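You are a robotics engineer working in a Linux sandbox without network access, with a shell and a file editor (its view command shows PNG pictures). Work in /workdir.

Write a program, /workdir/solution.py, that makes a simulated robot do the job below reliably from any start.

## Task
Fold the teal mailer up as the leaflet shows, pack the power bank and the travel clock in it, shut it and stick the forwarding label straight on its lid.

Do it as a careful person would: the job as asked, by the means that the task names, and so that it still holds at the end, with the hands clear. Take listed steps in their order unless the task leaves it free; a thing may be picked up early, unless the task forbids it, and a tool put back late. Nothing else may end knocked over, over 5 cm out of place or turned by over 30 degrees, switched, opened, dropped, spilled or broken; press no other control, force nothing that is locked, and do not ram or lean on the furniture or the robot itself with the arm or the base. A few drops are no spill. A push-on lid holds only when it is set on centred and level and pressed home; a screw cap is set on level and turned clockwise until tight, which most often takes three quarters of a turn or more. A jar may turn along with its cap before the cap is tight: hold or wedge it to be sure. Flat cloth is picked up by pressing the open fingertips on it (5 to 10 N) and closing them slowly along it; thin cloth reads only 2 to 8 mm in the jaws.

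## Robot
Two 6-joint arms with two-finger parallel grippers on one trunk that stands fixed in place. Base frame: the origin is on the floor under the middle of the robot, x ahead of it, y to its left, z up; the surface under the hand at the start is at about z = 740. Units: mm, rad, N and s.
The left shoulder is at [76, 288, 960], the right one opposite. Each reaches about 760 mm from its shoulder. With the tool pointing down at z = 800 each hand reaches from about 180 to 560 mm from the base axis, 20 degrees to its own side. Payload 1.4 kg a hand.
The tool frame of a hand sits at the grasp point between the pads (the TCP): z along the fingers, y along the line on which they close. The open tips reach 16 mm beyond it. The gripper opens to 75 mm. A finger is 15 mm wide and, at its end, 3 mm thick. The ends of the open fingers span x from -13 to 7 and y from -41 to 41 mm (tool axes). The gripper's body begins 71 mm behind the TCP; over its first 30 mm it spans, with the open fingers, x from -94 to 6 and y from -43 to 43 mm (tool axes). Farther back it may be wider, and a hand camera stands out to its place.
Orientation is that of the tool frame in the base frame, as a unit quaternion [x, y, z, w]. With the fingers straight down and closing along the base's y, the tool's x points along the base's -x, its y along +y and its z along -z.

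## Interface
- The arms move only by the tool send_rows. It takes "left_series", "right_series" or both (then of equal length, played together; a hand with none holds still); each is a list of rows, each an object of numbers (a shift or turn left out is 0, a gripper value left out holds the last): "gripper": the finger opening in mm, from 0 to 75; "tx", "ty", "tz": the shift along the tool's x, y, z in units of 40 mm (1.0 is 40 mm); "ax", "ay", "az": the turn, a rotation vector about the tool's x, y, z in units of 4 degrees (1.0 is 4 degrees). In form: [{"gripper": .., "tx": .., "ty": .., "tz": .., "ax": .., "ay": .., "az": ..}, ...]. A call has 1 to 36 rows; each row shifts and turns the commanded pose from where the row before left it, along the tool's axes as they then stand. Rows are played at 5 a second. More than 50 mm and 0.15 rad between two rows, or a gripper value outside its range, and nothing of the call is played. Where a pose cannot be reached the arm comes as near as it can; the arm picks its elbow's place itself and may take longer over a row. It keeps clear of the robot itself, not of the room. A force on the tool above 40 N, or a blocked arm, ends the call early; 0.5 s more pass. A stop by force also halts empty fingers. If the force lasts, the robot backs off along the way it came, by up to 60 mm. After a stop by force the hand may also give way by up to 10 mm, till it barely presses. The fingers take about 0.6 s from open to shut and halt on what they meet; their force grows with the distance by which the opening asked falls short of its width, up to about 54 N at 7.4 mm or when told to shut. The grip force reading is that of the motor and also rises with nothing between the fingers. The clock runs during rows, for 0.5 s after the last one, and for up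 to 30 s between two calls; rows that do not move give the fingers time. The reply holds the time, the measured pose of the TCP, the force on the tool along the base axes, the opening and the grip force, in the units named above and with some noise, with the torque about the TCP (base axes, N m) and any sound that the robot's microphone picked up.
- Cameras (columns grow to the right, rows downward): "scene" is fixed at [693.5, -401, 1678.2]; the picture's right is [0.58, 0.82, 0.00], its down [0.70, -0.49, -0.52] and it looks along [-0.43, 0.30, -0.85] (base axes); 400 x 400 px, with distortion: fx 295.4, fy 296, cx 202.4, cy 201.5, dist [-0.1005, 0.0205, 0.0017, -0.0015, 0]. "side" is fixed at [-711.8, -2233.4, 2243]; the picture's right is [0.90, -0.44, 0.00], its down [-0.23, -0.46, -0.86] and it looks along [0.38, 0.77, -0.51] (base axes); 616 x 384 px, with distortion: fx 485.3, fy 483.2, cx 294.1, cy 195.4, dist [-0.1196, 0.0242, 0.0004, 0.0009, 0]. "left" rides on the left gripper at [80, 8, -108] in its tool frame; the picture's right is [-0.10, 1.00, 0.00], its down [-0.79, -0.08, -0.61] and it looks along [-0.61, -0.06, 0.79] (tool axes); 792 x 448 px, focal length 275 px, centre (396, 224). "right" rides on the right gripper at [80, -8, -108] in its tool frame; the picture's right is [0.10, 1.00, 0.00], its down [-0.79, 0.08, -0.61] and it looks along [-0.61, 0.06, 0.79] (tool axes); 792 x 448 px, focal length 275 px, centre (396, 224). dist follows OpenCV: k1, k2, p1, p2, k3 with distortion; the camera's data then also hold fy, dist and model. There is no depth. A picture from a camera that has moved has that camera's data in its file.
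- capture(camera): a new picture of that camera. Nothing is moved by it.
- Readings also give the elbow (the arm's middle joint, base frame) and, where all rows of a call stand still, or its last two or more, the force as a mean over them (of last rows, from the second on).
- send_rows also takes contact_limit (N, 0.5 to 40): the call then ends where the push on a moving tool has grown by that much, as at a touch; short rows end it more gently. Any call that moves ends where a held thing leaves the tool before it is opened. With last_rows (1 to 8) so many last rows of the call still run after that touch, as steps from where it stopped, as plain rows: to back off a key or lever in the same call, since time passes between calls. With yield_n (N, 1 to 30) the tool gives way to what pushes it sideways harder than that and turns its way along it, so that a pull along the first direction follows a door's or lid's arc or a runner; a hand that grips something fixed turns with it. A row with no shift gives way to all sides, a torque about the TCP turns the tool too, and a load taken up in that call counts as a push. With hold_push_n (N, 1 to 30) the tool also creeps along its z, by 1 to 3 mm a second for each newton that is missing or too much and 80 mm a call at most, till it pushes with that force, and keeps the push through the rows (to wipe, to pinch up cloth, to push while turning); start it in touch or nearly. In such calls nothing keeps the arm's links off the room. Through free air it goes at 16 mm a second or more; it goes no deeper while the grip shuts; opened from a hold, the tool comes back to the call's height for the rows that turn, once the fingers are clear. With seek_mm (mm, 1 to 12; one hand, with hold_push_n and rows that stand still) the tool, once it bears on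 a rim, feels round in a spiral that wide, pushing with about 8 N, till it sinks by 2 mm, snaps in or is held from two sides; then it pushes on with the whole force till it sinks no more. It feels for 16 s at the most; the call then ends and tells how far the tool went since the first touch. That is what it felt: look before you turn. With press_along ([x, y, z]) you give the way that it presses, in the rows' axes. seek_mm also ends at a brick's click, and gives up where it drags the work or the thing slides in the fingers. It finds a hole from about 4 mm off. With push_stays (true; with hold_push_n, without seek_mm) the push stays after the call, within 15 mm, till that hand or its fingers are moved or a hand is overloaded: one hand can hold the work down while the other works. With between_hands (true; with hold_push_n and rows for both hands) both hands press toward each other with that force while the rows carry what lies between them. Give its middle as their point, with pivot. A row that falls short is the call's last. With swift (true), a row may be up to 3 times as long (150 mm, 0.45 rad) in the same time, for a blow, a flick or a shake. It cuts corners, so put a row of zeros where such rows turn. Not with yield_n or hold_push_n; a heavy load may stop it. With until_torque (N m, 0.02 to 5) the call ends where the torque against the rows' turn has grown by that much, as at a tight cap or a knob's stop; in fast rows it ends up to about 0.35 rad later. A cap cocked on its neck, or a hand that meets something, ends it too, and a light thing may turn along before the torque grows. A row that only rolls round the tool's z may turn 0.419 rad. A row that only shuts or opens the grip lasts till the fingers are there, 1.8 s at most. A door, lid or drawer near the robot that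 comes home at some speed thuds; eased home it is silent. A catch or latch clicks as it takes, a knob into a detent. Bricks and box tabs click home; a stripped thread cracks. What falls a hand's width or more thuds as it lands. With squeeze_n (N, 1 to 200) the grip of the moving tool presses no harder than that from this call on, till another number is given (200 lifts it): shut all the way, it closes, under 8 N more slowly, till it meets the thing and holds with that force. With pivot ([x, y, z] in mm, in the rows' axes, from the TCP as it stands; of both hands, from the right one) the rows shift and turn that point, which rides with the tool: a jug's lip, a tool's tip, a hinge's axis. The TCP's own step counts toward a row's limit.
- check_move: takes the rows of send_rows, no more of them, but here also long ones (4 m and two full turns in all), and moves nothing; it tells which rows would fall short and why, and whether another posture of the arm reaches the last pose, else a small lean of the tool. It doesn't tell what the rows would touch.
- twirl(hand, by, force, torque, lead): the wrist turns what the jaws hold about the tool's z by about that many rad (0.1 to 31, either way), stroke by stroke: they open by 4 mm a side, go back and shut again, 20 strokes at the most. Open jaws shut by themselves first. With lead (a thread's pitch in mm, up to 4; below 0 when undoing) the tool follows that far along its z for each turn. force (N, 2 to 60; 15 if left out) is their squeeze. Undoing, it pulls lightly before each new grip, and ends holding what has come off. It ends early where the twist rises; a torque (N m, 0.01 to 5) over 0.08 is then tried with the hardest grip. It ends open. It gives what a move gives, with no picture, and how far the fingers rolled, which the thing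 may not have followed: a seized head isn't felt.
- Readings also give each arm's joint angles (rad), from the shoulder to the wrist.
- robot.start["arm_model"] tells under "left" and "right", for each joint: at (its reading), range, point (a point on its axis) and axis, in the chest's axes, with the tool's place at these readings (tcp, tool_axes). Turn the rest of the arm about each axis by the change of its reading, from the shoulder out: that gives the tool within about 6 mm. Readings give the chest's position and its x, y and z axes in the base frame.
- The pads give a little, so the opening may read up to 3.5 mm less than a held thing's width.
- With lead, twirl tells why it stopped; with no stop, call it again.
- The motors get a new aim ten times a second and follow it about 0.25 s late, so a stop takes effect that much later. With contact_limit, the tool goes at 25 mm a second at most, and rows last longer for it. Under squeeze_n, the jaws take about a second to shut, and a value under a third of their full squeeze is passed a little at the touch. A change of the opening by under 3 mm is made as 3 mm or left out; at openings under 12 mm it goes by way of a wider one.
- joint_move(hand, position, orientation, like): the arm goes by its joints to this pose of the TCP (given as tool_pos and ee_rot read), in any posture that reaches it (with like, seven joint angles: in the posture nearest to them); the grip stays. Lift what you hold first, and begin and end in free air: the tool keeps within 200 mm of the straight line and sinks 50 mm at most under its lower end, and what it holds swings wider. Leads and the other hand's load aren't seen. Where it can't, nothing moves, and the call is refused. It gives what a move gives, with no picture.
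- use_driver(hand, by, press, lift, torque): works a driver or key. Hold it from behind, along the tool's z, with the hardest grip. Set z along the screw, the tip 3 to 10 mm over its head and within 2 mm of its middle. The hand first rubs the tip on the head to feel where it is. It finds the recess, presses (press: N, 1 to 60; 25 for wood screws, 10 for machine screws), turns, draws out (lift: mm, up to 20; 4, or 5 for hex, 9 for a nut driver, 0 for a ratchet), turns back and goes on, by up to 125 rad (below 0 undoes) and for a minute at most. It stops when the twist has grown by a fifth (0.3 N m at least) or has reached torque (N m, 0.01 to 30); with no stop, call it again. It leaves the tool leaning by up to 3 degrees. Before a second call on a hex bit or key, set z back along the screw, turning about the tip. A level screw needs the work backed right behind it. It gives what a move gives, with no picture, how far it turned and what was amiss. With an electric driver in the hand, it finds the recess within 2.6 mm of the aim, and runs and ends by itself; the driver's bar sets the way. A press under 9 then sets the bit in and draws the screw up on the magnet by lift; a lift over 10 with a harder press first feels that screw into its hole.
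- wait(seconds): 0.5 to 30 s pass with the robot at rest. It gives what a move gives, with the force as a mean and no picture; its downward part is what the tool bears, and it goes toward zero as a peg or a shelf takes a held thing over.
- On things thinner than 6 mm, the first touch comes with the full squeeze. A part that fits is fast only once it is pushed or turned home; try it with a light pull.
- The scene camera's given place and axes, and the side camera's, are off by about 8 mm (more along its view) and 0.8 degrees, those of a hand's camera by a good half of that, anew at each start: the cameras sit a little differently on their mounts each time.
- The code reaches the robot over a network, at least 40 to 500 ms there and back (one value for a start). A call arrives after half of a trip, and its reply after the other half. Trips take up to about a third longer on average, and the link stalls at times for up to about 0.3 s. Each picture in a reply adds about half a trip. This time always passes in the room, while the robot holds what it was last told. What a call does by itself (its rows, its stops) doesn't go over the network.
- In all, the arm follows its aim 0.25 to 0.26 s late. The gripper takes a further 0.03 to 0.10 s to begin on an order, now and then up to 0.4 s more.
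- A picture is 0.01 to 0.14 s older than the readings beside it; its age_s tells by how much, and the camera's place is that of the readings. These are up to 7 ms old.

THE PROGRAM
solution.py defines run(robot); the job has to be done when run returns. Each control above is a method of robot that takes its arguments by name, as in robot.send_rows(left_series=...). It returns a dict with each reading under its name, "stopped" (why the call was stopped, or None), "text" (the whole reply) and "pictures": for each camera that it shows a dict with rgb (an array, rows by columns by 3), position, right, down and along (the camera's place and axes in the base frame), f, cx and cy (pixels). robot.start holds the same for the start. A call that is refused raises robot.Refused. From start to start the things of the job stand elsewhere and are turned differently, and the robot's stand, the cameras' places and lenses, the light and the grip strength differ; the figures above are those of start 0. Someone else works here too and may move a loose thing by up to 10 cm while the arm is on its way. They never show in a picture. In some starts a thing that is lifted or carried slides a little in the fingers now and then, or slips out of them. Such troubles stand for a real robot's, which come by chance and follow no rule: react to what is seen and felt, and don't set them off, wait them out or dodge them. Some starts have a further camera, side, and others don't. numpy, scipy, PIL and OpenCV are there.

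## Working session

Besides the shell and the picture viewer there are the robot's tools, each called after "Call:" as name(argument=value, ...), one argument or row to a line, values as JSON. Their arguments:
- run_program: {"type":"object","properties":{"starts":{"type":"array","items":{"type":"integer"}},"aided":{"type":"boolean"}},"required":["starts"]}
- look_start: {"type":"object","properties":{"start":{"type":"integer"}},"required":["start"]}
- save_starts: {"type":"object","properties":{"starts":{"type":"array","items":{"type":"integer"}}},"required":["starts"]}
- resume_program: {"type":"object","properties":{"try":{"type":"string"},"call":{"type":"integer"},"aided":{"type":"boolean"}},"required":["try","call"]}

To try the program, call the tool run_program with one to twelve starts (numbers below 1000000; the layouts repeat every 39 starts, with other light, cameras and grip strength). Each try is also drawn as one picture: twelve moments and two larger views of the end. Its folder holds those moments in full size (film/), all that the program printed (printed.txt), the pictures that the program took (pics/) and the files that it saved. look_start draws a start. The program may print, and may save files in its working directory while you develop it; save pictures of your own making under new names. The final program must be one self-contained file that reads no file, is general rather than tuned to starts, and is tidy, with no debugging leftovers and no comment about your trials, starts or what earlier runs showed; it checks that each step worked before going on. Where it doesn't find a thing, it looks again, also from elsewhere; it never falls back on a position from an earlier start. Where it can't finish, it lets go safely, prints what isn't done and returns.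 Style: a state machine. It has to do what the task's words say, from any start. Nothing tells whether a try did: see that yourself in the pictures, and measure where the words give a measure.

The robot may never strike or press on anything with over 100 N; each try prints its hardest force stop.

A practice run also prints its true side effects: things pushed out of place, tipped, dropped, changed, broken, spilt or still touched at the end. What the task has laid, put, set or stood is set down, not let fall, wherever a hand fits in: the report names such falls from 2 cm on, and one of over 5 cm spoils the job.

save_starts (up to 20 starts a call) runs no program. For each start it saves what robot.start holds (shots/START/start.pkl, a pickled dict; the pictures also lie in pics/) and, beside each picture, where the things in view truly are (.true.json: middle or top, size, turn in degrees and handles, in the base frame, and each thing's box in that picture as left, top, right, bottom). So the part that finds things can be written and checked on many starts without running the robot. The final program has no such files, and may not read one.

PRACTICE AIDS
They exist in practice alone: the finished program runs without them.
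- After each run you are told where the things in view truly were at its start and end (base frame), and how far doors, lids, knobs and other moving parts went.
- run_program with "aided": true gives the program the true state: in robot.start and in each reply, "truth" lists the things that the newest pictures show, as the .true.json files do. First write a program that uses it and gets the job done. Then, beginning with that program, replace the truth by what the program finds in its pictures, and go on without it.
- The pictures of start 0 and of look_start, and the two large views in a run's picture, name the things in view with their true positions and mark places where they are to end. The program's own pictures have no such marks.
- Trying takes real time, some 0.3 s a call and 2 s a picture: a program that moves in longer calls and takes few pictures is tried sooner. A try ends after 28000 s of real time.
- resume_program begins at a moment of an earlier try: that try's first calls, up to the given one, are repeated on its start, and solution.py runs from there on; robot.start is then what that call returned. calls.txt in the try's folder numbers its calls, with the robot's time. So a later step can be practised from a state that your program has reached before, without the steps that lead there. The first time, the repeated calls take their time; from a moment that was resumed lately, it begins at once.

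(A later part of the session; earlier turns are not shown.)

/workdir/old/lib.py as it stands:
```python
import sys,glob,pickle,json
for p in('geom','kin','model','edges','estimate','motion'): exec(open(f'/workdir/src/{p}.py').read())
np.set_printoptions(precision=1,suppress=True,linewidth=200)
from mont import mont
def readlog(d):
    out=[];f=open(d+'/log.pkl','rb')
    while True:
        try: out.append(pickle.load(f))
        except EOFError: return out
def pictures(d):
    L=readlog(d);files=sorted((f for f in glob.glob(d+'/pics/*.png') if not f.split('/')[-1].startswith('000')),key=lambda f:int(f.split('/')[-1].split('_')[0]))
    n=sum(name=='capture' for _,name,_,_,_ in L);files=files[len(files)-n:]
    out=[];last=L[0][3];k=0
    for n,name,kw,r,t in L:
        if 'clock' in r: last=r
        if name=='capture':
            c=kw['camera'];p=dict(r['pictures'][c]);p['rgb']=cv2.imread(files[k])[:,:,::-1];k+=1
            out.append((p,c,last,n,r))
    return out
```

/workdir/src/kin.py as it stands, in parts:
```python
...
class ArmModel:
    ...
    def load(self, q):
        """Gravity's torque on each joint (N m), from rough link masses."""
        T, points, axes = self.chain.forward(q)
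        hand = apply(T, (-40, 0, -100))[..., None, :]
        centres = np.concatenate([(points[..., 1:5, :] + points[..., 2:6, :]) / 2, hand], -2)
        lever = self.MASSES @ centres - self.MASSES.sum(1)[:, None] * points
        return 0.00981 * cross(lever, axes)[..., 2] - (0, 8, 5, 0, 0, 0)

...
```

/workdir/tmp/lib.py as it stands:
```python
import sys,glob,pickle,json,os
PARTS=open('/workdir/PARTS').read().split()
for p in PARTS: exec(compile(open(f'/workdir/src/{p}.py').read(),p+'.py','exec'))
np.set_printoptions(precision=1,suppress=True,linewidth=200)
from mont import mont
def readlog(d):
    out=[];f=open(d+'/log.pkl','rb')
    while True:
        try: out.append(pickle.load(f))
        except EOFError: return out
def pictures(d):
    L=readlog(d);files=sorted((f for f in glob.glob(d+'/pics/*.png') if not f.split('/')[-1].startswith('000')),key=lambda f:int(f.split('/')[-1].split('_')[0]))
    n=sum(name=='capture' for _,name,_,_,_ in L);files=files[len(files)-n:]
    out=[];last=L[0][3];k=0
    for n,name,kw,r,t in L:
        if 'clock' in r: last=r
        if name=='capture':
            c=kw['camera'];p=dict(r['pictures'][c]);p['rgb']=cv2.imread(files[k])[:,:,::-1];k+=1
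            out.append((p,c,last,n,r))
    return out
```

```bash
cd /workdir; cat tmp/g1.py tmp/v2.py; ls shots | tr '\n' ' '; ls shots/0; python3 -c "
import json;print(json.dumps(json.load(open('shots/0/pics/000_scene.true.json')))[:2500])" ; ls shots/0/pics; ls tmp | tr '\n' ' '
```

```text
from lib import *
def truths(s):
    T={}
    for cam in ('scene','side','left','right'):
        f=f'/workdir/shots/{s}/pics/000_{cam}.true.json'
        if os.path.exists(f):
            for t in json.load(open(f))['things']: T.setdefault(t['name'],t)
    return T
if __name__=='__main__':
  xs,ys=np.arange(900,50,-4.),np.arange(750,-750,-4.)
  G=vectors(xs[:,None],ys[None],740)
  out=[]
  for s in range(39):
    st=pickle.load(open(f'../shots/{s}/start.pkl','rb'))
    im=np.zeros(G.shape[:2]+(3,),np.uint8);free=np.zeros(G.shape[:2],bool)
    for cam in ('left','right','scene'):
        v=View(st['pictures'][cam]);P=apply(inverse(v.stated),G);px=v.project(P);ok=v.inside(px)&(P[...,2]>20)
        c=sample(v.rgb,px);w=(sample(v.wood,px)>.19)&(sample(v.teal,px)>-.22)&(c.max(-1)>45)|(sample(v.teal,px)>.25)
        put=ok&(w|~free);im[put]=c[put];free|=ok&w
    for x in (200,400,600): cv2.line(im,(0,(900-x)//4),(375,(900-x)//4),(255,0,255),1)
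    for y in (-500,0,500): cv2.line(im,((750-y)//4,0),((750-y)//4,220),(255,0,255),1)
    out.append(im[...,::-1].copy())
  cv2.imwrite('a.png',mont(out,5,1.0,[str(i) for i in range(39)]))
  print(sorted(truths(0)))
from v1 import *
TH=[(Thing('power bank',(46,88,17),'white',8),740,'table'),(Thing('travel clock',(54,72,18),'red',7),740,'table'),(Thing('forwarding label',(70,100,0),'white',0),815,'dark')]
for s in (39,48,51,68):
    d=f'/workdir/runs/093_start{s}';st=pickle.load(open(d+'/ck_cal.pkl','rb'));T=st['truth'];start=dict(st['start']);shots=[]
    off=st['mean'][Belief.PLACE][[0,1,5]]-[*T['teal mailer']['centre'][:2],T['teal mailer']['yaw']];print(s,off)
    for p,c,last,n,r in pictures(d):
        if c not in HANDS: continue
        start['pictures']={h:p for h in HANDS};arms={h:Arm(h,start) for h in HANDS}
        B=Belief({h:arms[h].model for h in HANDS});B.adopt(st['mean'],st['cov'])
        for a in arms.values(): a.read(last);a.resync()
        shot=Shot(arms[c],arms[c].q,[a.balls[0] for a in arms.values()],cv2.GaussianBlur(np.ascontiguousarray(p['rgb']),(0,0),.7));shots.append(shot)
        now={t['name']:t for t in r['truth']};t0=time.time();out=[]
        for th,z,ar in TH:
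            t=now.get(th.name,T[th.name]);M=B.box()@inverse(box_at([*T['teal mailer']['centre'][:2],T['teal mailer']['yaw']]))
            out.append(th.name.split()[1][0]+('*' if th.name in now else ' ')+' '.join('%.1f %s %+.0f'%(q,(P[:2,3]-apply(M,t['centre'])[:2]).round(),wrap(2*(heading(P[:,0])-t['yaw']-off[2]-90*(z>800)))/2) for q,P in th.find(shot,z,ar)).ljust(24))
        print(' ',n,c[0],*out,'%.2f'%(time.time()-t0))
    t0=time.time();print(cover(shots[:1],np.zeros(17),np.array(list(itertools.product(range(280,540,60),range(-120,220,60),range(0,360,30))),float)),B.mean[B.PLACE],time.time()-t0)
0 1 10 11 12 13 14 15 16 17 18 19 2 20 21 22 23 24 25 26 27 28 29 3 30 31 32 33 34 35 36 37 38 4 5 6 7 8 9 pics
start.pkl
{"time_s": 0.0, "things": [{"name": "teal mailer", "centre": [290.0, 27.0, 741.0], "size": [176.0, 113.0, 3.0], "yaw": -71.0, "tilt": 0, "foot_top_z": [740.0, 743.0], "box": [225, 180, 258, 228]}, {"name": "power bank", "centre": [243.0, -371.0, 748.0], "size": [46.0, 88.0, 17.0], "yaw": -86.0, "tilt": 0, "foot_top_z": [740.0, 757.0], "box": [120, 238, 145, 265]}, {"name": "teal mailer inside", "top": [294.0, 28.0, 743.0], "size": [132.0, 86.0], "yaw": -71.0}, {"name": "travel clock", "centre": [377.0, -241.0, 749.0], "size": [54.0, 72.0, 18.0], "yaw": -43.0, "tilt": 0, "foot_top_z": [740.0, 758.0], "box": [175, 251, 199, 271]}, {"name": "forwarding label", "centre": [371.0, 370.0, 815.0], "size": [100.0, 70.0, 0.0], "yaw": -119.0, "tilt": 0, "foot_top_z": [815.0, 816.0], "box": [303, 154, 334, 171]}, {"name": "teal mailer back wall", "centre": [374.0, 56.0, 741.0], "moves": "turns", "axis": [0.33, -0.94, 0.0], "pivot": [344.0, 45.0, 741.0], "now": -0.0, "shut_open": [90.0, 0.0], "box": [235, 194, 272, 238]}, {"name": "teal mailer right inner wall", "centre":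 [352.0, -152.0, 741.0], "handles": [[360.0, -174.0, 741.0]], "moves": "turns", "axis": [-0.94, -0.33, 0.0], "pivot": [342.0, -123.0, 741.0], "now": 0.0, "shut_open": [90.0, 0.0], "box": [192, 231, 222, 256]}, {"name": "teal mailer left back ear", "centre": [336.0, 159.0, 741.0], "handles": [[326.0, 176.0, 741.0]], "moves": "turns", "axis": [0.94, 0.33, 0.0], "pivot": [346.0, 136.0, 741.0], "now": 0.0, "shut_open": [90.0, 0.0], "box": [259, 185, 275, 202]}, {"name": "teal mailer right wall top", "centre": [341.0, -119.0, 741.0], "moves": "turns", "axis": [-0.94, -0.33, 0.0], "pivot": [340.0, -116.0, 741.0], "now": -0.0, "shut_open": [90.0, 0.0], "box": [208, 232, 223, 243]}, {"name": "teal mailer left outer wall", "centre": [251.0, 140.0, 741.0], "moves": "turns", "axis": [0.94, 0.33, 0.0], "pivot": [261.0, 110.0, 741.0], "now": -0.0, "shut_open": [90.0, 0.0], "box": [233, 169, 265, 193]}, {"name": "teal mailer right outer wall", "centre": [330.0, -87.0, 741.0], "moves": "turns", "axis": [-0.94, -0.33, 0.0], "pivot": [319.0, -57.0, 741.0], "now": -0.0, "shut_open": [90.0, 0.0], "box": [210, 225, 234, 242]}, {"name": "teal mailer left wall top", "centre": [240.0, 173.0, 741.0], "moves": "turns", "axis": [0.94, 0.33, 0.0], "pivot": [241.0, 170.0, 741.0], "now": -0.0, "shut_open": [90.0, 0.0]}, {"name": "teal mailer lid", "centre": [455.0, 84.0, 741.0], "moves": "turns", "axis": [0.33, -0.94, 0.0], "pivot
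000_left.json
000_left.png
000_left.true.json
000_right.json
000_right.png
000_right.true.json
000_scene.json
000_scene.png
000_scene.true.json
000_side.json
000_side.png
000_side.true.json
a.png avg.png b.png c1.py c2.py c3.py c4.py c5.py c6.py calib.pkl calib2.py calib3.py calib_fit.py curlmap.py dry flatfit.py g1.py hand.py items.py items2.py kin.py labmap.py lay.py lib.py lidmap.py maps.py mont.py outline.py p1.py plan.py put.py rect.py scene0.png scene1.png stand.py t1.py t10.py t11.py t2.py t3.py t4.py t5.py t6.py t7.py t8.py t9.py top.py tr.py v1.py v2.py v3.py w1.py w2.py w3.py w4.py w5.py w6.py w7.py why.py 
```

```bash
cd /workdir; ls runs | tr '\n' ' '; ls runs/060*; ls runs/047*; cat old/exp_092.py | tail -30; cat runs/060*/dev.txt | cut -c1-220; cat runs/047*/dev.txt | cut -c1-220;  cat runs/046*/dev.txt | cut -c1-220
```

```text
003_start3 004_start3 005_start3 006_start1 006_start24 006_start28 007_start24 007_start28 008_start3 009_start3 010_start3 011_start3 012_start3 013_start3 014_start3 015_start3 016_start3 017_start3 018_start3 019_start3 020_start3 021_start3 022_start3 023_start3 024_start3 025_start17 026_start17 027_start17 028_start17 029_start3 030_start17 031_start17 032_start17 033_start17 034_start17 035_start17 036_start17 037_start2 038_start2 039_start2 040_start2 041_start2 042_start34 043_start34 044_start34 045_start34 046_start34 047_start34 048_start34 049_start34 050_start34 051_start34 052_start34 053_start34 054_start34 055_start34 056_start34 057_start34 058_start34 059_start34 060_start34 061_start34 062_start34 063_start34 064_start34 065_start34 066_start34 067_start34 068_start34 069_start34 070_start34 071_start34 072_start34 073_start34 074_start34 075_start34 076_start34 077_start34 078_start34 079_start34 080_start34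 081_start34 082_start34 083_start34 084_start34 085_start34 086_start34 087_start34 088_start34 089_start34 090_start34 091_start34 092_start34 093_start39 093_start48 093_start51 093_start68 calls.txt
ck_back.pkl
ck_bitten.pkl
ck_clamped.pkl
ck_front.pkl
dev.txt
film
film.png
log.pkl
pics
printed.txt
solution.py
calls.txt
ck_back.pkl
ck_clamped.pkl
dev.txt
film
film.png
log.pkl
pics
printed.txt
solution.py
    L.leg(w, 'in', step=6, rest=1); L.rig.settle(h, L.belief.box() @ w.legs['in'].poses[0], near.point); see('in', h)
    L.rig.grip(h, 0, rest=4); L.leg(w, 'peel', step=5, rest=4); see('peel', 'scene'); L.leg(w, 'lift', step=5, rest=1); see('lift', 'scene')
    L.save('peeled')
    w = L.choose(Family(lay_stroke(12), facing=(90, -90), side=[1], lean=[0], slope=(20, 25, 30, 35)), hands=[h])
    near = w.legs['near']; L.travel(h, L.belief.box() @ near.poses[0], 0); L.rig.settle(h, L.belief.box() @ near.poses[0], near.point)
    watch(L, 'right', L.belief.box()[:3, 3] + (0, 0, 80)); see('near', 'right'); L.save('above')
    L.leg(w, 'near', part=slice(1, 2), rest=1); L.rig.settle(h, L.belief.box() @ near.poses[1], near.point); see('near', 'right')
    for i in range(4): L.leg(w, 'down', part=slice(i, i + 1), step=4, rest=1); L.rig.settle(h, L.belief.box() @ w.legs['down'].poses[i], near.point, 2); see('down', 'right')
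    L.extra['lay'] = w.values; L.save('laid')

def trial(robot):
    L = Lab(robot, '/workdir/runs/091_start34/ck_laid.pkl'); h = 'left'; arm = L.arms[h]
    L.planner.blocks.pop('power bank', 0); L.planner.blocks.pop('travel clock', 0)
    def see(tag, *cams):
        for cam in cams: L.robot.capture(camera=cam)
        l = L.robot.now.get('forwarding label', {}); m = L.robot.truth['teal mailer']
        L.say(tag, 'tip', L.tip(h), arm.width, arm.force, 'label', apply(inverse(frame(rot_z(m['yaw']), m['centre'])), l.get('centre', (0, 0, 0))), l.get('yaw', 0) - m['yaw'], l.get('tilt'), l.get('foot_top_z'), 'box', m['centre'], m['yaw'], L.arms['right'].force)
    lay = Stroke(Family(lay_stroke(12), **{k: list(v) for k, v in L.extra['lay'].items()}), 0, h, L.belief.shape)
    def dab(x, y, opening=0, keep=False):
        found = L.planner.strokes([Family(dab_stroke((x, y), 8, opening), facing=range(0, 360, 30) if not opening else (0, 180), lean=(0, 15, 30, 45))], L.belief.box(), L.belief.shape, ['right'], count=30)
        st = max(found, key=lambda s: min(s.score, Bulk.between(s.balls[0], arm.balls[0]).min() - 14)); L.say(st.values, st.score, Bulk.between(st.balls[0], arm.balls[0]).min())
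        L.hold(st); see('dab', 'right')
        if not keep: L.unhold(st); see('dabbed', 'right')
        return st
    st = dab(10, 8, keep=True)
    L.rig.grip(h, 10, rest=2); see('open', 'right')
    for i in range(4): L.leg(lay, 'out', part=slice(i, i + 1), step=4, rest=1); see('out', 'right')
    L.unhold(st); L.home(h); see('free', 'right'); L.save('out')
    dab(-30, -22); dab(50, -22); dab(50, 28); dab(-30, 28)
    L.home('right'); watch(L, 'right', L.belief.box()[:3, 3] + (0, 0, 64), 130); see('end', 'right'); L.say(L.robot.now.get('forwarding label'))
112 chose right {'side': 1, 'lean': 40, 'along': -25, 'slope': 46} margin 5 0.1s
114 look right 114 120 0.15 [ 381.9  -58.9  741.4   -0.    -0.  -110.9] true [383.0, -61.0, 742.0] -111.0
120 in tip [ 21.4 -22.5  27.4] r 35 a 52 w 36.0 F [1.  1.8 3.5] | [383.0, -61.0, 742.0] -111.0 0 f=45 feL=18
122 shut tip [ 26.  -25.4  25.5] r 36 a 45 w 2.6 F [-0.   1.5  3.5] | [384.0, -59.0, 742.0] -111.0 0 f=46 feL=18
124 over tip [-47.7 -36.1  28.6] r 56 a 149 w 2.9 F [ 2.1 -1.3 10.7] | [405.0, -55.0, 746.0] -111.0 4 f=144 feL=-12 feR=-12
126 iron tip [-41.2 -29.9  13.7] r 43 a 162 w 2.6 F [-4.5 -3.7 16.9] | [397.0, -58.0, 741.0] -110.0 0 f=150 feL=-34 feR=-32
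128 dwell tip [-41.2 -29.9  13.7] r 43 a 162 w 2.6 F [-4.5 -3.7 16.9] | [394.0, -58.0, 741.0] -111.0 0 f=153 feL=-47 feR=-47
130 dwell tip [-41.2 -29.9  13.7] r 43 a 162 w 2.6 F [-4.5 -3.7 16.9] | [394.0, -59.0, 741.0] -111.0 0 f=154 feL=-50 feR=-50
132 dwell tip [-41.2 -29.9  13.7] r 43 a 162 w 2.6 F [-4.5 -3.7 16.9] | [393.0, -59.0, 741.0] -111.0 0 f=154 feL=-51 feR=-51
134 back tip [  0.3 -23.   34.9] r 35 a 90 w 2.6 F [-2.3 -2.8 -1.3] | [383.0, -59.0, 744.0] -110.0 1 f=94 feL=-26 feR=-28
138 look right 211 223 0.26 [ 381.1  -59.6  741.4   -0.    -0.  -109.4] true [384.0, -59.0, 742.0] -110.0
138 folded | [384.0, -59.0, 742.0] -110.0 0 f=92 feL=-26 feR=-28
139 checkpoint front
139 carry left {'side': array([-1.]), 'lean': array([15.]), 'along': array([-20.])} 13.75
141 look left 191 232 0.24 [ 380.1  -58.3  741.4   -0.    -0.  -109.6] true [384.0, -59.0, 742.0] -110.0
148 clamped tip [-17.5 -52.8  37.1] w 2.6 F [1.4 0.4 3.8] | [383.0, -58.0, 742.0] -109.0 0 f=95 feL=-26 feR=-28
151 shifted tip [-18.  -51.9  37.2] w 2.6 F [ 5.  -2.1  1.6] | [423.0, 20.0, 742.0] -124.0 0 f=95 feL=-26 feR=-28
151 checkpoint clamped
156 shifted tip [-18.1 -56.3  34. ] w 2.6 F [-1.7  1.4 -2.4] | [420.0, 22.0, 763.0] -125.0 6 f=89 feL=-26 feR=-28
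158 look right 209 345 0.24 [ 419.2   20.6  765.3   -4.8   -0.  -124.8] true [421.0, 21.0, 763.0] -125.0
163 in tip [25.3 97.1  8.8] r 27 a 19 w 54.1 F [ 5.8 -4.9  5.6] | [422.0, 21.0, 764.0] -125.0 6 f=88 feL=-26 feR=-28
165 shut tip [19.8 97.3 22.7] r 30 a 49 w 1.8 F [ 1.3 -0.4 -2.1] | [424.0, 28.0, 762.0] -124.0 9 beR=49 f=86 feL=-26 feR=-28
167 down tip [19.7 96.4 33.2] r 39 a 59 w 1.8 F [2.1 5.2 2.2] | [422.0, 29.0, 745.0] -123.0 1 beR=49 f=96 feL=-26 feR=-28
170 checkpoint bitten
173 over tip [ -35.3 -103.1   41.8] r 55 a 130 w 2.6 F [ 0.5 -2.2  9.2] | [418.0, 44.0, 745.0] -121.0 3 b=144 beL=-15 beR=-21 f=91 feR=-28
175 iron tip [ -38.5 -107.8   31.8] r 50 a 140 w 2.6 F [ 1.4 -1.5 14.4] | [418.0, 42.0, 745.0] -122.0 2 b=147 beL=-25 beR=-24 f=91 feR=-28
177 dwell tip [ -38.5 -107.8   31.8] r 50 a 140 w 2.6 F [ 1.4 -1.5 14.4] | [418.0, 42.0, 750.0] -122.0 6 b=148 beL=-28 beR=-26 f=91 feR=-28 oR=6
179 dwell tip [ -38.5 -107.8   31.8] r 50 a 140 w 2.6 F [ 1.4 -1.5 14.4] | [418.0, 41.0, 754.0] -122.0 8 b=148 beL=-28 beR=-28 f=92 feR=-28 oR=8
181 dwell tip [ -38.5 -107.8   31.8] r 50 a 140 w 2.6 F [ 1.4 -1.5 14.4] | [418.0, 41.0, 756.0] -122.0 10 b=148 beL=-28 beR=-28 f=95 feR=-28 oR=10
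183 back tip [   5.7 -113.9   40.7] r 41 a 82 w 1.8 F [-1.5 -0.9  4.7] | [433.0, 31.0, 758.0] -122.0 7 b=92 f=92 feR=-28
187 look right 393 497 0.34 [ 429.8   30.8  741.4    0.    -0.  -122.6] true [432.0, 30.0, 742.0] -123.0
187 folded | [432.0, 30.0, 742.0] -123.0 0 b=88 f=92 feR=-28
188 checkpoint back
134 carry left {'side': array([-1.]), 'lean': array([15.]), 'along': array([0.])} 13.75
136 look left 194 229 0.21 [ 382.9  -58.3  741.4   -0.    -0.  -111.4] true [385.0, -59.0, 742.0] -111.0
143 clamped tip [  3.2 -62.8  36.7] w 2.6 F [-4.1  3.6  0.5] | [385.0, -59.0, 742.0] -111.0 0 back_earL=1 back_earR=1 front=81 front_earL=-3 front_earR=-4 innerL=1 topL=1
148 shifted tip [  2.6 -64.4  36.5] w 2.6 F [-2.9  3.6  1.2] | [420.0, 21.0, 742.0] -125.0 0 back_earL=1 back_earR=1 front=82 front_earL=-3 front_earR=-4 innerL=1 topL=1
148 checkpoint clamped
153 shifted tip [  2.8 -62.7  35.5] w 2.6 F [ 3.8 -1.  -1. ] | [421.0, 21.0, 765.0] -125.0 6 back=1 back_earL=1 back_earR=1 front=76 front_earL=-3 front_earR=-4 innerL=1 topL=1
155 look right 197 321 0.26 [ 419.3   19.5  767.2   -4.9    0.  -124.8] true [421.0, 21.0, 765.0] -125.0
159 in tip [25.7 98.1  7.6] r 27 a 17 w 53.4 F [ 6.  -5.9  6.5] | [420.0, 22.0, 763.0] -124.0 6 back=1 back_earR=2 front=76 front_earL=-3 front_earR=-4 lid=1 wingR=1
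161 shut tip [17.7 98.5 23. ] r 29 a 52 w 1.8 F [-0.7  2.9 -1.5] | [423.0, 30.0, 761.0] -123.0 7 back_earR=49 front=75 front_earL=-3 front_earR=-4 lid=5 wingR=1
163 down tip [18.8 97.3 34.6] r 39 a 61 w 1.8 F [1.4 5.1 1.3] | [421.0, 30.0, 744.0] -123.0 2 back=-5 back_earR=48 front=85 front_earL=-3 front_earR=-4 lid=4 outerR=1 wingR=1
168 over tip [ -23.5 -107.4   44.1] r 50 a 118 w 1.8 F [1.2 0.4 2.6] | [417.0, 42.0, 742.0] -121.0 0 back=122 back_earR=-14 front=78 front_earR=-4 tuck=1 wingR=1
170 over tip [ -31.9 -105.1   41.5] r 52 a 128 w 1.8 F [-0.5 -1.2  7. ] | [419.0, 43.0, 742.0] -122.0 0 back=138 back_earR=-19 front=78 front_earR=-4 tuck=1 wingR=1
172 over tip [ -34.9 -102.2   43. ] r 55 a 129 w 2.4 F [-1.3 -2.   8.6] | [419.0, 43.0, 742.0] -122.0 0 back=144 back_earR=-25 front=78 front_earR=-4 tuck=1 wingR=1
174 back tip [   6.1 -113.1   42.4] r 43 a 82 w 1.8 F [-1.6 -0.7  3.8] | [436.0, 32.0, 750.0] -124.0 4 back=86 back_earR=4 front=78 front_earR=-4 outerR=3 topR=1 tuck=1 wingR=1
178 look right 373 430 0.33 [ 435.4   33.8  741.4    0.    -0.  -124.4] true [436.0, 31.0, 741.0] -124.0
178 folded | [436.0, 31.0, 741.0] -124.0 0 back=78 back_earR=3 front=78 front_earR=-4 outerR=1 topR=1 tuck=1 wingR=1
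179 checkpoint back
79 chose right {'x': 0, 'y': 0, 'facing': 180, 'lean': 10} margin 17 0.0s
84 look left 259 296 0.2 [ 412.7  -26.2 -119.1] true [416.0, -29.0, 741.0] -119.0
90 in tip [21.3 96.1 15.4] r 26 a 36 w 36.0 F [ 2.3 -1.2 -3.3] | [416.0, -29.0, 741.0] -119.0 0 front_earL=23
92 shut tip [21.3 92.6 21.9] r 31 a 46 w 2.1 F [ 0.8 -1.   0.2] | [416.0, -29.0, 741.0] -119.0 0 front_earL=45
99 dragged tip [-106.3  -94.9   22.6] w 2.1 F [ 0.6 -0.9  0.1] | [390.0, -59.0, 742.0] -109.0 0 front_earL=45
99 margin 11.06488945736701
101 over tip [  -5.4 -114.7   43.6] r 44 a 97 w 2.1 F [3.4 2.5 3.3] | [398.0, -66.0, 745.0] -111.0 2 back=2 back_earL=1 front=68 front_earL=11 outerL=1 wingL=1
103 over tip [  -4.8 -114.1   42.3] r 43 a 96 w 2.1 F [-0.1  1.1  2.2] | [394.0, -65.0, 743.0] -110.0 1 back=1 back_earL=1 front=79 front_earL=4 outerL=1 wingL=1
105 over tip [  -7.7 -113.6   43.9] r 45 a 100 w 2.1 F [3.7 3.  2.9] | [395.0, -65.0, 744.0] -110.0 2 back=2 back_earL=1 front=87 outerL=1 wingL=1
107 back tip [  14.7 -110.7   41. ] r 44 a 70 w 2.1 F [-3.3 -1.7 -2. ] | [383.0, -61.0, 741.0] -111.0 0 back_earL=1 front=54 front_earL=25 outerL=1 wingL=1
111 look left 236 315 0.2 [ 384.   -58.6 -111.2] true [383.0, -61.0, 742.0] -111.0
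111 folded | [383.0, -61.0, 742.0] -111.0 0 back_earL=1 front=45 front_earL=18 outerL=1 wingL=1
112 checkpoint half
112 chose right {'side': 1, 'lean': 40, 'along': -25, 'slope': 46} margin 5 0.1s
114 look right 111 121 0.19 [ 382.6  -58.9 -111. ] true [383.0, -61.0, 742.0] -111.0
119 in tip [ 23.2 -24.3  30.2] r 38 a 52 w 36.0 F [ 1.5 -0.4  3. ] | [383.0, -61.0, 742.0] -111.0 0 back_earL=1 front=45 front_earL=18 outerL=1
121 shut tip [ 28.6 -25.1  26.2] r 39 a 42 w 2.6 F [-0.2  3.3  3.2] | [384.0, -60.0, 742.0] -110.0 0 back_earL=1 front=46 front_earL=18
123 over tip [-31.2 -35.   37.2] r 49 a 130 w 2.6 F [3.9 1.9 1.9] | [402.0, -55.0, 746.0] -111.0 2 back=1 back_earL=1 back_earR=1 front=117 front_earL=18 innerL=2 outerL=-7 outerR=1 topL=3
125 over tip [-38.6 -35.   29. ] r 48 a 143 w 2.6 F [3.6 1.9 4.1] | [397.0, -55.0, 744.0] -111.0 1 back=1 back_earL=1 back_earR=1 front=134 front_earL=3 front_earR=-2 innerL=1 outerL=-3 outerR=1 topL=1
127 over tip [-45.6 -37.4  35.3] r 58 a 142 w 2.9 F [ 2.4 -0.8  7.9] | [400.0, -54.0, 750.0] -112.0 8 back=8 back_earL=1 back_earR=1 front=142 front_earL=-10 front_earR=-10 innerL=1 outerR=1 topL=1
129 back tip [  6.  -23.6  35.9] r 36 a 80 w 2.6 F [-2.1 -3.4 -2. ] | [386.0, -60.0, 743.0] -111.0 1 back_earL=1 back_earR=1 front=86 front_earL=-3 front_earR=-4 innerL=1 outerR=1 topL=1
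133 look right 196 214 0.17 [ 383.   -59.  -111.2] true [385.0, -59.0, 742.0] -111.0
133 folded | [385.0, -59.0, 742.0] -111.0 0 back_earL=1 back_earR=1 front=80 front_earL=-3 front_earR=-4 topL=1
134 checkpoint front
```

```bash
cd /workdir; for r in 044 045 046 060 061; do echo "=== $r"; awk '/^def run\(robot\)/{f=1} f' runs/${r}_start34/solution.py | tail -n +5 | cut -c1-330; done; cat runs/044*/dev.txt runs/045*/dev.txt | cut -c1-200
```

```text
=== 044


def ratchet(L, name, h, side, lean, along, roll, close, squeeze=8, push=14):
    arm = L.arms[h]; start = L.belief.angle(name); length = LENGTH[name.rstrip('RL')]
    st = Stroke(Family(pinch_stroke(name, push, length * cos(start), 6, 0.1), side=[side], lean=[lean], roll=[roll], along=[along]), 0, h, L.belief.shape)
    K = BLANK.crease(name, L.belief.shape)
    def tips(): return ' '.join(str(apply(inverse(L.belief.box() @ K) @ arm.tool, fingertip(lean, s * side * arm.width / 2))) for s in (-1, 1))
    def state(tag, cams=()): L.state(f'{tag} {tips()} w {arm.width} F {(L.belief.box() @ K)[:3, :3].T @ arm.force}', cams=cams)
    near = st.legs['near']; L.travel(h, L.belief.box() @ near.poses[0], WIDE)
    L.leg(st, 'near', part=slice(1, 2), rest=2); L.rig.settle(h, L.belief.box() @ near.poses[1], near.point)
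    L.leg(st, 'press', rest=2)
    L.leg(st, 'shut', openings=close, squeeze_n=squeeze, rest=3); state('shut', [h])
    inside = WIDE - length * cos(start) - 6; box = L.belief.box()
    def go(r, w):
        T = box @ K @ placed(across(side, lean, r), (-inside, along, 0), fingertip(lean, -side * arm.width / 2))
        L.rig.move(h, T, w, push * -UP, fingertip(lean, -side * 28), angle=5, rest=1); state(f'roll {r}', [h])
    for r in np.linspace(0, roll, 5)[1:]: go(r, close)
    go(roll, close)
    go(roll / 2, 55); go(roll / 3, WIDE)
    L.leg(st, 'leave', squeeze_n=200); L.look(h, 2, .5); state('done')


def trial(robot):
    L = Lab(robot, '/workdir/runs/042_start34/ck_cal.pkl')
    L.extra['off'] = np.array([-3, 1, 0.])
    h = L.pinch('front_earL', 35, (10,), (76,)); L.save('ear1')
    if L.belief.angle('front_earL') < 1: L.belief.expect('front_earL', 18, 1)
    ratchet(L, 'front_earL', h, 1, 10, 78, 40, 30); L.save('ear2')
    # friction test
    hold = L.choose(Family(hold_stroke(['outerL', 'floor'], (-100, 0)), x=[0], y=[0], facing=range(0, 360, 30), lean=[10, 25]), hands=['left']); L.hold(hold)
    L.rig.move('left', L.belief.box() @ hold.legs['press'].poses[-1], forces=15 * -UP, rest=1)
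    arm = L.arms['right']; R = rot_z(20) @ DOWN; p = apply(L.belief.box(), (100, 0, 0))
    L.travel('right', placed(R, p + 40 * UP, TIP_END), 0)
    for z, f in ((8, 0), (0, 8)):
        L.rig.move('right', placed(R, p + z * UP, TIP_END), rest=1); L.rig.move('right', [placed(R, p + z * UP, TIP_END)] * 2, forces=f * -UP, rest=2)
        for d in (0, 15, 30, 45, 60, 30, 0):
            L.rig.move('right', placed(R, p + z * UP + d * unit([-1, -.3, 0]) * -1 * 0 + d * apply(frame(L.belief.box()[:3, :3]), (1, 0, 0)), TIP_END), forces=f * -UP, step=6, rest=2)
            L.say(f, d, L.tip('right'), L.belief.box()[:3, :3].T @ arm.force)
    L.state('end', cams=['scene'])
=== 045


def trial(robot):
    L = Lab(robot, '/workdir/runs/044_start34/ck_ear2.pkl')
    L.extra['off'] = np.array([-3, 1, 0.])
    L.say(L.belief.angle('front_earL'), L.belief.mean[L.belief.PLACE])
    works = [Family(wall_stroke('front_earL', 92, 52), side=(1, -1), lean=range(-30, 50, 10), along=(84, 92, 100), slope=(40, 50, 60), middle=(0, 20, 40), last=[0])]
    holds = [Family(hold_stroke(['outerR', 'floor', 'topR', 'innerR'], (100, 0)), x=(-40, 0, 40), y=[0], facing=range(0, 360, 30), lean=[10, 25])]
    w, hold = L.pair(works, holds)
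    L.hold(hold); L.bite(w, 'front_earL'); L.unhold(hold); L.home(hold.hand)
    L.fold(w, 'front'); L.home(w.hand); L.save('half')
    w = L.choose(Family(flap_stroke('front'), side=(1, -1), lean=range(-30, 50, 10), along=(-50, -25, 0, 25, 50), slope=[round(L.belief.angle('front')) if L.belief.angle('front') > 5 else 55]))
    L.bite(w, 'front'); L.fold(w, 'front'); L.home(w.hand); L.save('front')
=== 046


def trial(robot):
    L = Lab(robot, '/workdir/runs/044_start34/ck_ear2.pkl')
    L.extra['off'] = np.array([-3, 1, 0.]); L.belief.expect('front', 0, .1)
    w = Stroke(Family(wall_stroke('front_earL', 92, 52), side=[1], lean=[40], along=[98], slope=[45], middle=[0], last=[0]), 0, 'left', L.belief.shape)
    hold = L.choose(Family(hold_stroke(['outerR', 'floor', 'topR', 'innerR'], (100, 0)), x=[0], y=[0], facing=[180], lean=[10]), hands=['right'])
    L.hold(hold); L.bite(w, 'front_earL'); L.unhold(hold); L.home(hold.hand)
    L.drag(w, 390, -58, -109)
    L.planner.rate(w, L.belief.box()); L.say('margin', w.margin)
    L.fold(w, 'front'); L.home(w.hand); L.save('half')
    if L.belief.angle('front') < 5: L.belief.expect('front', 48, 1)
    w = L.choose(Family(flap_stroke('front'), side=(1, -1), lean=range(-30, 50, 10), along=(-50, -25, 0, 25, 50), slope=[round(L.belief.angle('front'))]))
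    L.bite(w, 'front'); L.fold(w, 'front'); L.home(w.hand); L.save('front')
=== 060
def pokes(ear):
    al = 1 if ear in ('back_earR', 'front_earL') else -1
    return [Family(poke_stroke(ear, 40, 2.2, 150), up=(1, -1), along=[al * 90], lean=(20, 32, 45, 58), twist=range(0, 360, 30), first=(-35, -20, -5), last=(15, 30, 45))]
CL = [Family(clamp_stroke('front'), side=(1, -1), lean=(-15, 0, 15, 30), along=(-40, -20, 0, 20, 40))]

def low(ear, end=152):
    al = 1 if ear in ('back_earR', 'front_earL') else -1
    return [Family(poke_stroke(ear, 40, 2.2, end, .5), up=[al], along=[al * 76], lean=(35, 45, 55), twist=range(0, 360, 30), first=(-5, 10), last=(15, 30))]

def trial(robot):
    L = Lab(robot, '/workdir/runs/046_start34/ck_half.pkl'); L.extra['cam'] = 'scene'
    w = L.choose(Family(flap_stroke('front'), side=(1, -1), lean=range(-30, 50, 10), along=(-50, -25, 25, 50), slope=[round(L.belief.angle('front'))]))
    L.bite(w, 'front'); L.fold(w, 'front'); L.home(w.hand); L.save('front')
    L.carry(420, 20, -125, ['left'], True, [-1], [-20, 0], [15]); L.save('clamped')
    L.shift(lift=30)
    w = Stroke(Family(wall_stroke('back_earR', aloft=True), side=[-1], lean=[-26], along=[100], slope=[50], middle=[0], last=[-25]), 0, 'right', L.belief.shape)
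    L.bite(w, 'back_earR')
    i = L.belief.PLACE.start
    for k, v, sp in ((2, 741.4, .05), (3, 0, .02), (4, 0, .02)): L.belief.reset(i + k, v, sp)
    w.reshape(BLANK.changed(L.belief.shape, back=0))
    box = L.belief.box()
    a = L.rig.along('left', box @ L.extra['grip'], step=8); b = L.rig.along('right', box @ w.legs['shut'].poses, step=8)
    L.rig.play({'left': a, 'right': b}, rest=2); L.probe('down', w, 'back_earR')
    L.rig.grip('left', 30); L.rig.move('left', L.arms['left'].tool @ frame(None, (0, 0, -65))); L.belief.expect('back_earR', 50, 1); L.home('left'); L.save('bitten')
    L.fold(w, 'back'); L.home('right'); L.save('back')
=== 061
def pokes(ear):
    al = 1 if ear in ('back_earR', 'front_earL') else -1
    return [Family(poke_stroke(ear, 40, 2.2, 156), up=(1, -1), along=[al * 90], lean=(20, 32, 45, 58), twist=range(0, 360, 30), first=(-35, -20, -5), last=(15, 30, 45))]
CL = [Family(clamp_stroke('front'), side=(1, -1), lean=(-15, 0, 15, 30), along=(-40, -20, 0, 20, 40))]

def low(ear, end=152):
    al = 1 if ear in ('back_earR', 'front_earL') else -1
    return [Family(poke_stroke(ear, 40, 2.2, end, .5), up=[al], along=[al * 76, al * 82], lean=(35, 45, 55), twist=range(0, 360, 30), first=(-20, -5, 10), last=(15, 30))]

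def fixed(st): return [Family(st.family.build, **{k: list(v) for k, v in st.values.items()})]

def trial(robot):
    L = Lab(robot, '/workdir/runs/060_start34/ck_back.pkl'); L.extra['cam'] = 'scene'
    h = L.carry(420, 20, -106, ['left'], True, [-1], [-40], [30]); L.upright(88)
    hold = [Family(clamp_stroke('front'), side=[-1], lean=[30], along=[-40])]
    w, _ = L.pair(pokes('front_earR'), hold); L.poke(w, 'front_earR'); L.home('right'); L.shift(420, 20, -120, press=7)
    w, _ = L.pair(low('back_earR', 160), hold); L.poke(w, 'back_earR'); L.home('right'); L.shift(420, 0, -90); L.unclamp(); L.home('left'); L.save('right')
    h = L.carry(420, -20, -74, ['right'], True, [1], [40], [30]); L.upright(88)
    hold = [Family(clamp_stroke('front'), side=[1], lean=[30], along=[40])]
    w, _ = L.pair(pokes('front_earL'), hold); L.poke(w, 'front_earL'); L.home('left'); L.shift(420, -20, -60, press=7)
    w, _ = L.pair(low('back_earL', 160), hold); L.poke(w, 'back_earL'); L.home('left'); L.shift(420, 20, -92); L.unclamp(); L.home('right'); L.sync('right'); L.state('four'); L.save('four')
40 chose left {'side': 1, 'lean': 10, 'roll': 35, 'along': 76} margin 11 0.0s
42 look left 316 401 0.26 [ 413.7  -24.3 -119.8] true [417.0, -26.0, 741.0] -120.0
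48 shut [-17.3  76.4  -0.7] [51.7 76.3 -3. ] w 69.0 F [ 4.  -2.3 14.2] | [417.0, -25.0, 742.0] -120.0 0 
50 top [-17.1  76.3  -0.3] [28.1 75.2 32.2] w 55.7 F [ 2.4  2.6 14. ] | [417.0, -27.0, 742.0] -120.0 0 front_earL=11
52 back [-14.6  76.6  -0.2] [36.1 76.8 13.2] w 52.5 F [ 0.7 -4.1 13.3] | [417.0, -26.0, 742.0] -120.0 0 front_earL=11
55 look left 293 376 0.29 [ 414.5  -23.2 -119.9] true [417.0, -27.0, 742.0] -120.0
55 done [-20.9  76.   55.5] [53.4 76.3 65.2] w 75.0 F [-0.6  1.  -2.2] | [417.0, -27.0, 742.0] -120.0 0 front_earL=11
55 checkpoint ear1
63 shut [-14.4  79.6  -0.3] [50.1 79.6 -2.2] w 64.5 F [ 2.7  3.4 17.2] | [417.0, -25.0, 742.0] -120.0 0 front_earL=12
65 roll 10.0 [-8.9 78.9  0.3] [48.2 78.7 11.8] w 58.2 F [ 2.   0.2 14.7] | [417.0, -25.0, 742.0] -120.0 0 front_earL=27
67 roll 20.0 [-5.1 79.4  0.6] [39.6 79.  19.5] w 48.6 F [ 2.   2.3 16. ] | [416.0, -28.0, 742.0] -119.0 0 front_earL=35
69 roll 30.0 [-5.6 79.4  1. ] [34.8 78.9 27.4] w 48.3 F [ 3.1  1.2 14.7] | [416.0, -28.0, 742.0] -120.0 0 front_earL=46
71 roll 40.0 [-6.4 79.1  0.9] [28.8 78.4 33.8] w 48.2 F [ 3.9  1.6 13.7] | [416.0, -28.0, 742.0] -120.0 0 front_earL=56
73 roll 40 [-6.6 78.9  1.7] [28.6 78.3 34.5] w 48.2 F [-0.2 -7.5 11.3] | [416.0, -28.0, 742.0] -120.0 0 front_earL=56
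75 roll 20.0 [-5.3 79.4  0.9] [44.1 79.6 23.6] w 54.4 F [-0.1 -3.  13.9] | [416.0, -28.0, 742.0] -120.0 0 front_earL=26
77 roll 13.333333333333334 [-5.1 79.4  0.8] [65.1 80.  24.8] w 74.2 F [ 1.8 -2.8 14.6] | [416.0, -28.0, 742.0] -120.0 0 front_earL=23
79 look left 276 366 0.2 [ 413.4  -25.4 -119.2] true [416.0, -29.0, 742.0] -119.0
79 done [-14.   76.6  55.4] [60.2 76.4 66.5] w 75.0 F [-0.7  0.5 -2.2] | [416.0, -29.0, 742.0] -119.0 0 front_earL=23
79 checkpoint ear2
79 chose left {'x': 0, 'y': 0, 'facing': 90, 'lean': 10} margin 16 0.0s
87 0 0 [103.2  -0.6   5.9] [-3.5  3.1 -2. ]
88 0 15 [116.9  -2.3   4.5] [-4.6  2.5 -2.7]
89 0 30 [131.7  -1.7   5.6] [-5.5  1.4 -1.8]
90 0 45 [147.1  -1.9   5.8] [-3.7  2.1 -1.9]
91 0 60 [161.3  -2.5   6. ] [-4.7  2.1 -2.2]
92 0 30 [130.2  -2.4   6.7] [ 5.1 -1.6  1.6]
93 0 0 [98.6 -0.3  7.8] [ 4.7 -2.   0.9]
96 8 0 [101.6   0.5  -0.4] [ 3.1 -1.6  5.2]
97 8 15 [102.2   0.6  -0.4] [-6.3  2.   7.1]
98 8 30 [105.4   0.5  -0.1] [-6.8 -0.8  3.9]
99 8 45 [113.1   1.7  -0.2] [-7.   0.6  3.8]
100 8 60 [122.5   3.4  -0.2] [-6.7  0.3  5.2]
101 8 30 [122.1   4.   -1. ] [ 2.5 -1.4  9.7]
102 8 0 [119.9   3.6  -0.9] [ 5.6 -0.9  9.3]
103 end | [416.0, -29.0, 741.0] -119.0 0 front_earL=23
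79 22.387846137231023 [ 413.4  -25.4  741.4   -0.    -0.  -119.2]
Traceback (most recent call last):
  File "solution.py", line 1433, in run
    try: trial(robot)
  File "solution.py", line 1443, in trial
    w, hold = L.pair(works, holds)
  File "solution.py", line 1355, in pair
    if w is None: raise Setback('no pair')
<run_path>.Setback: no pair
```

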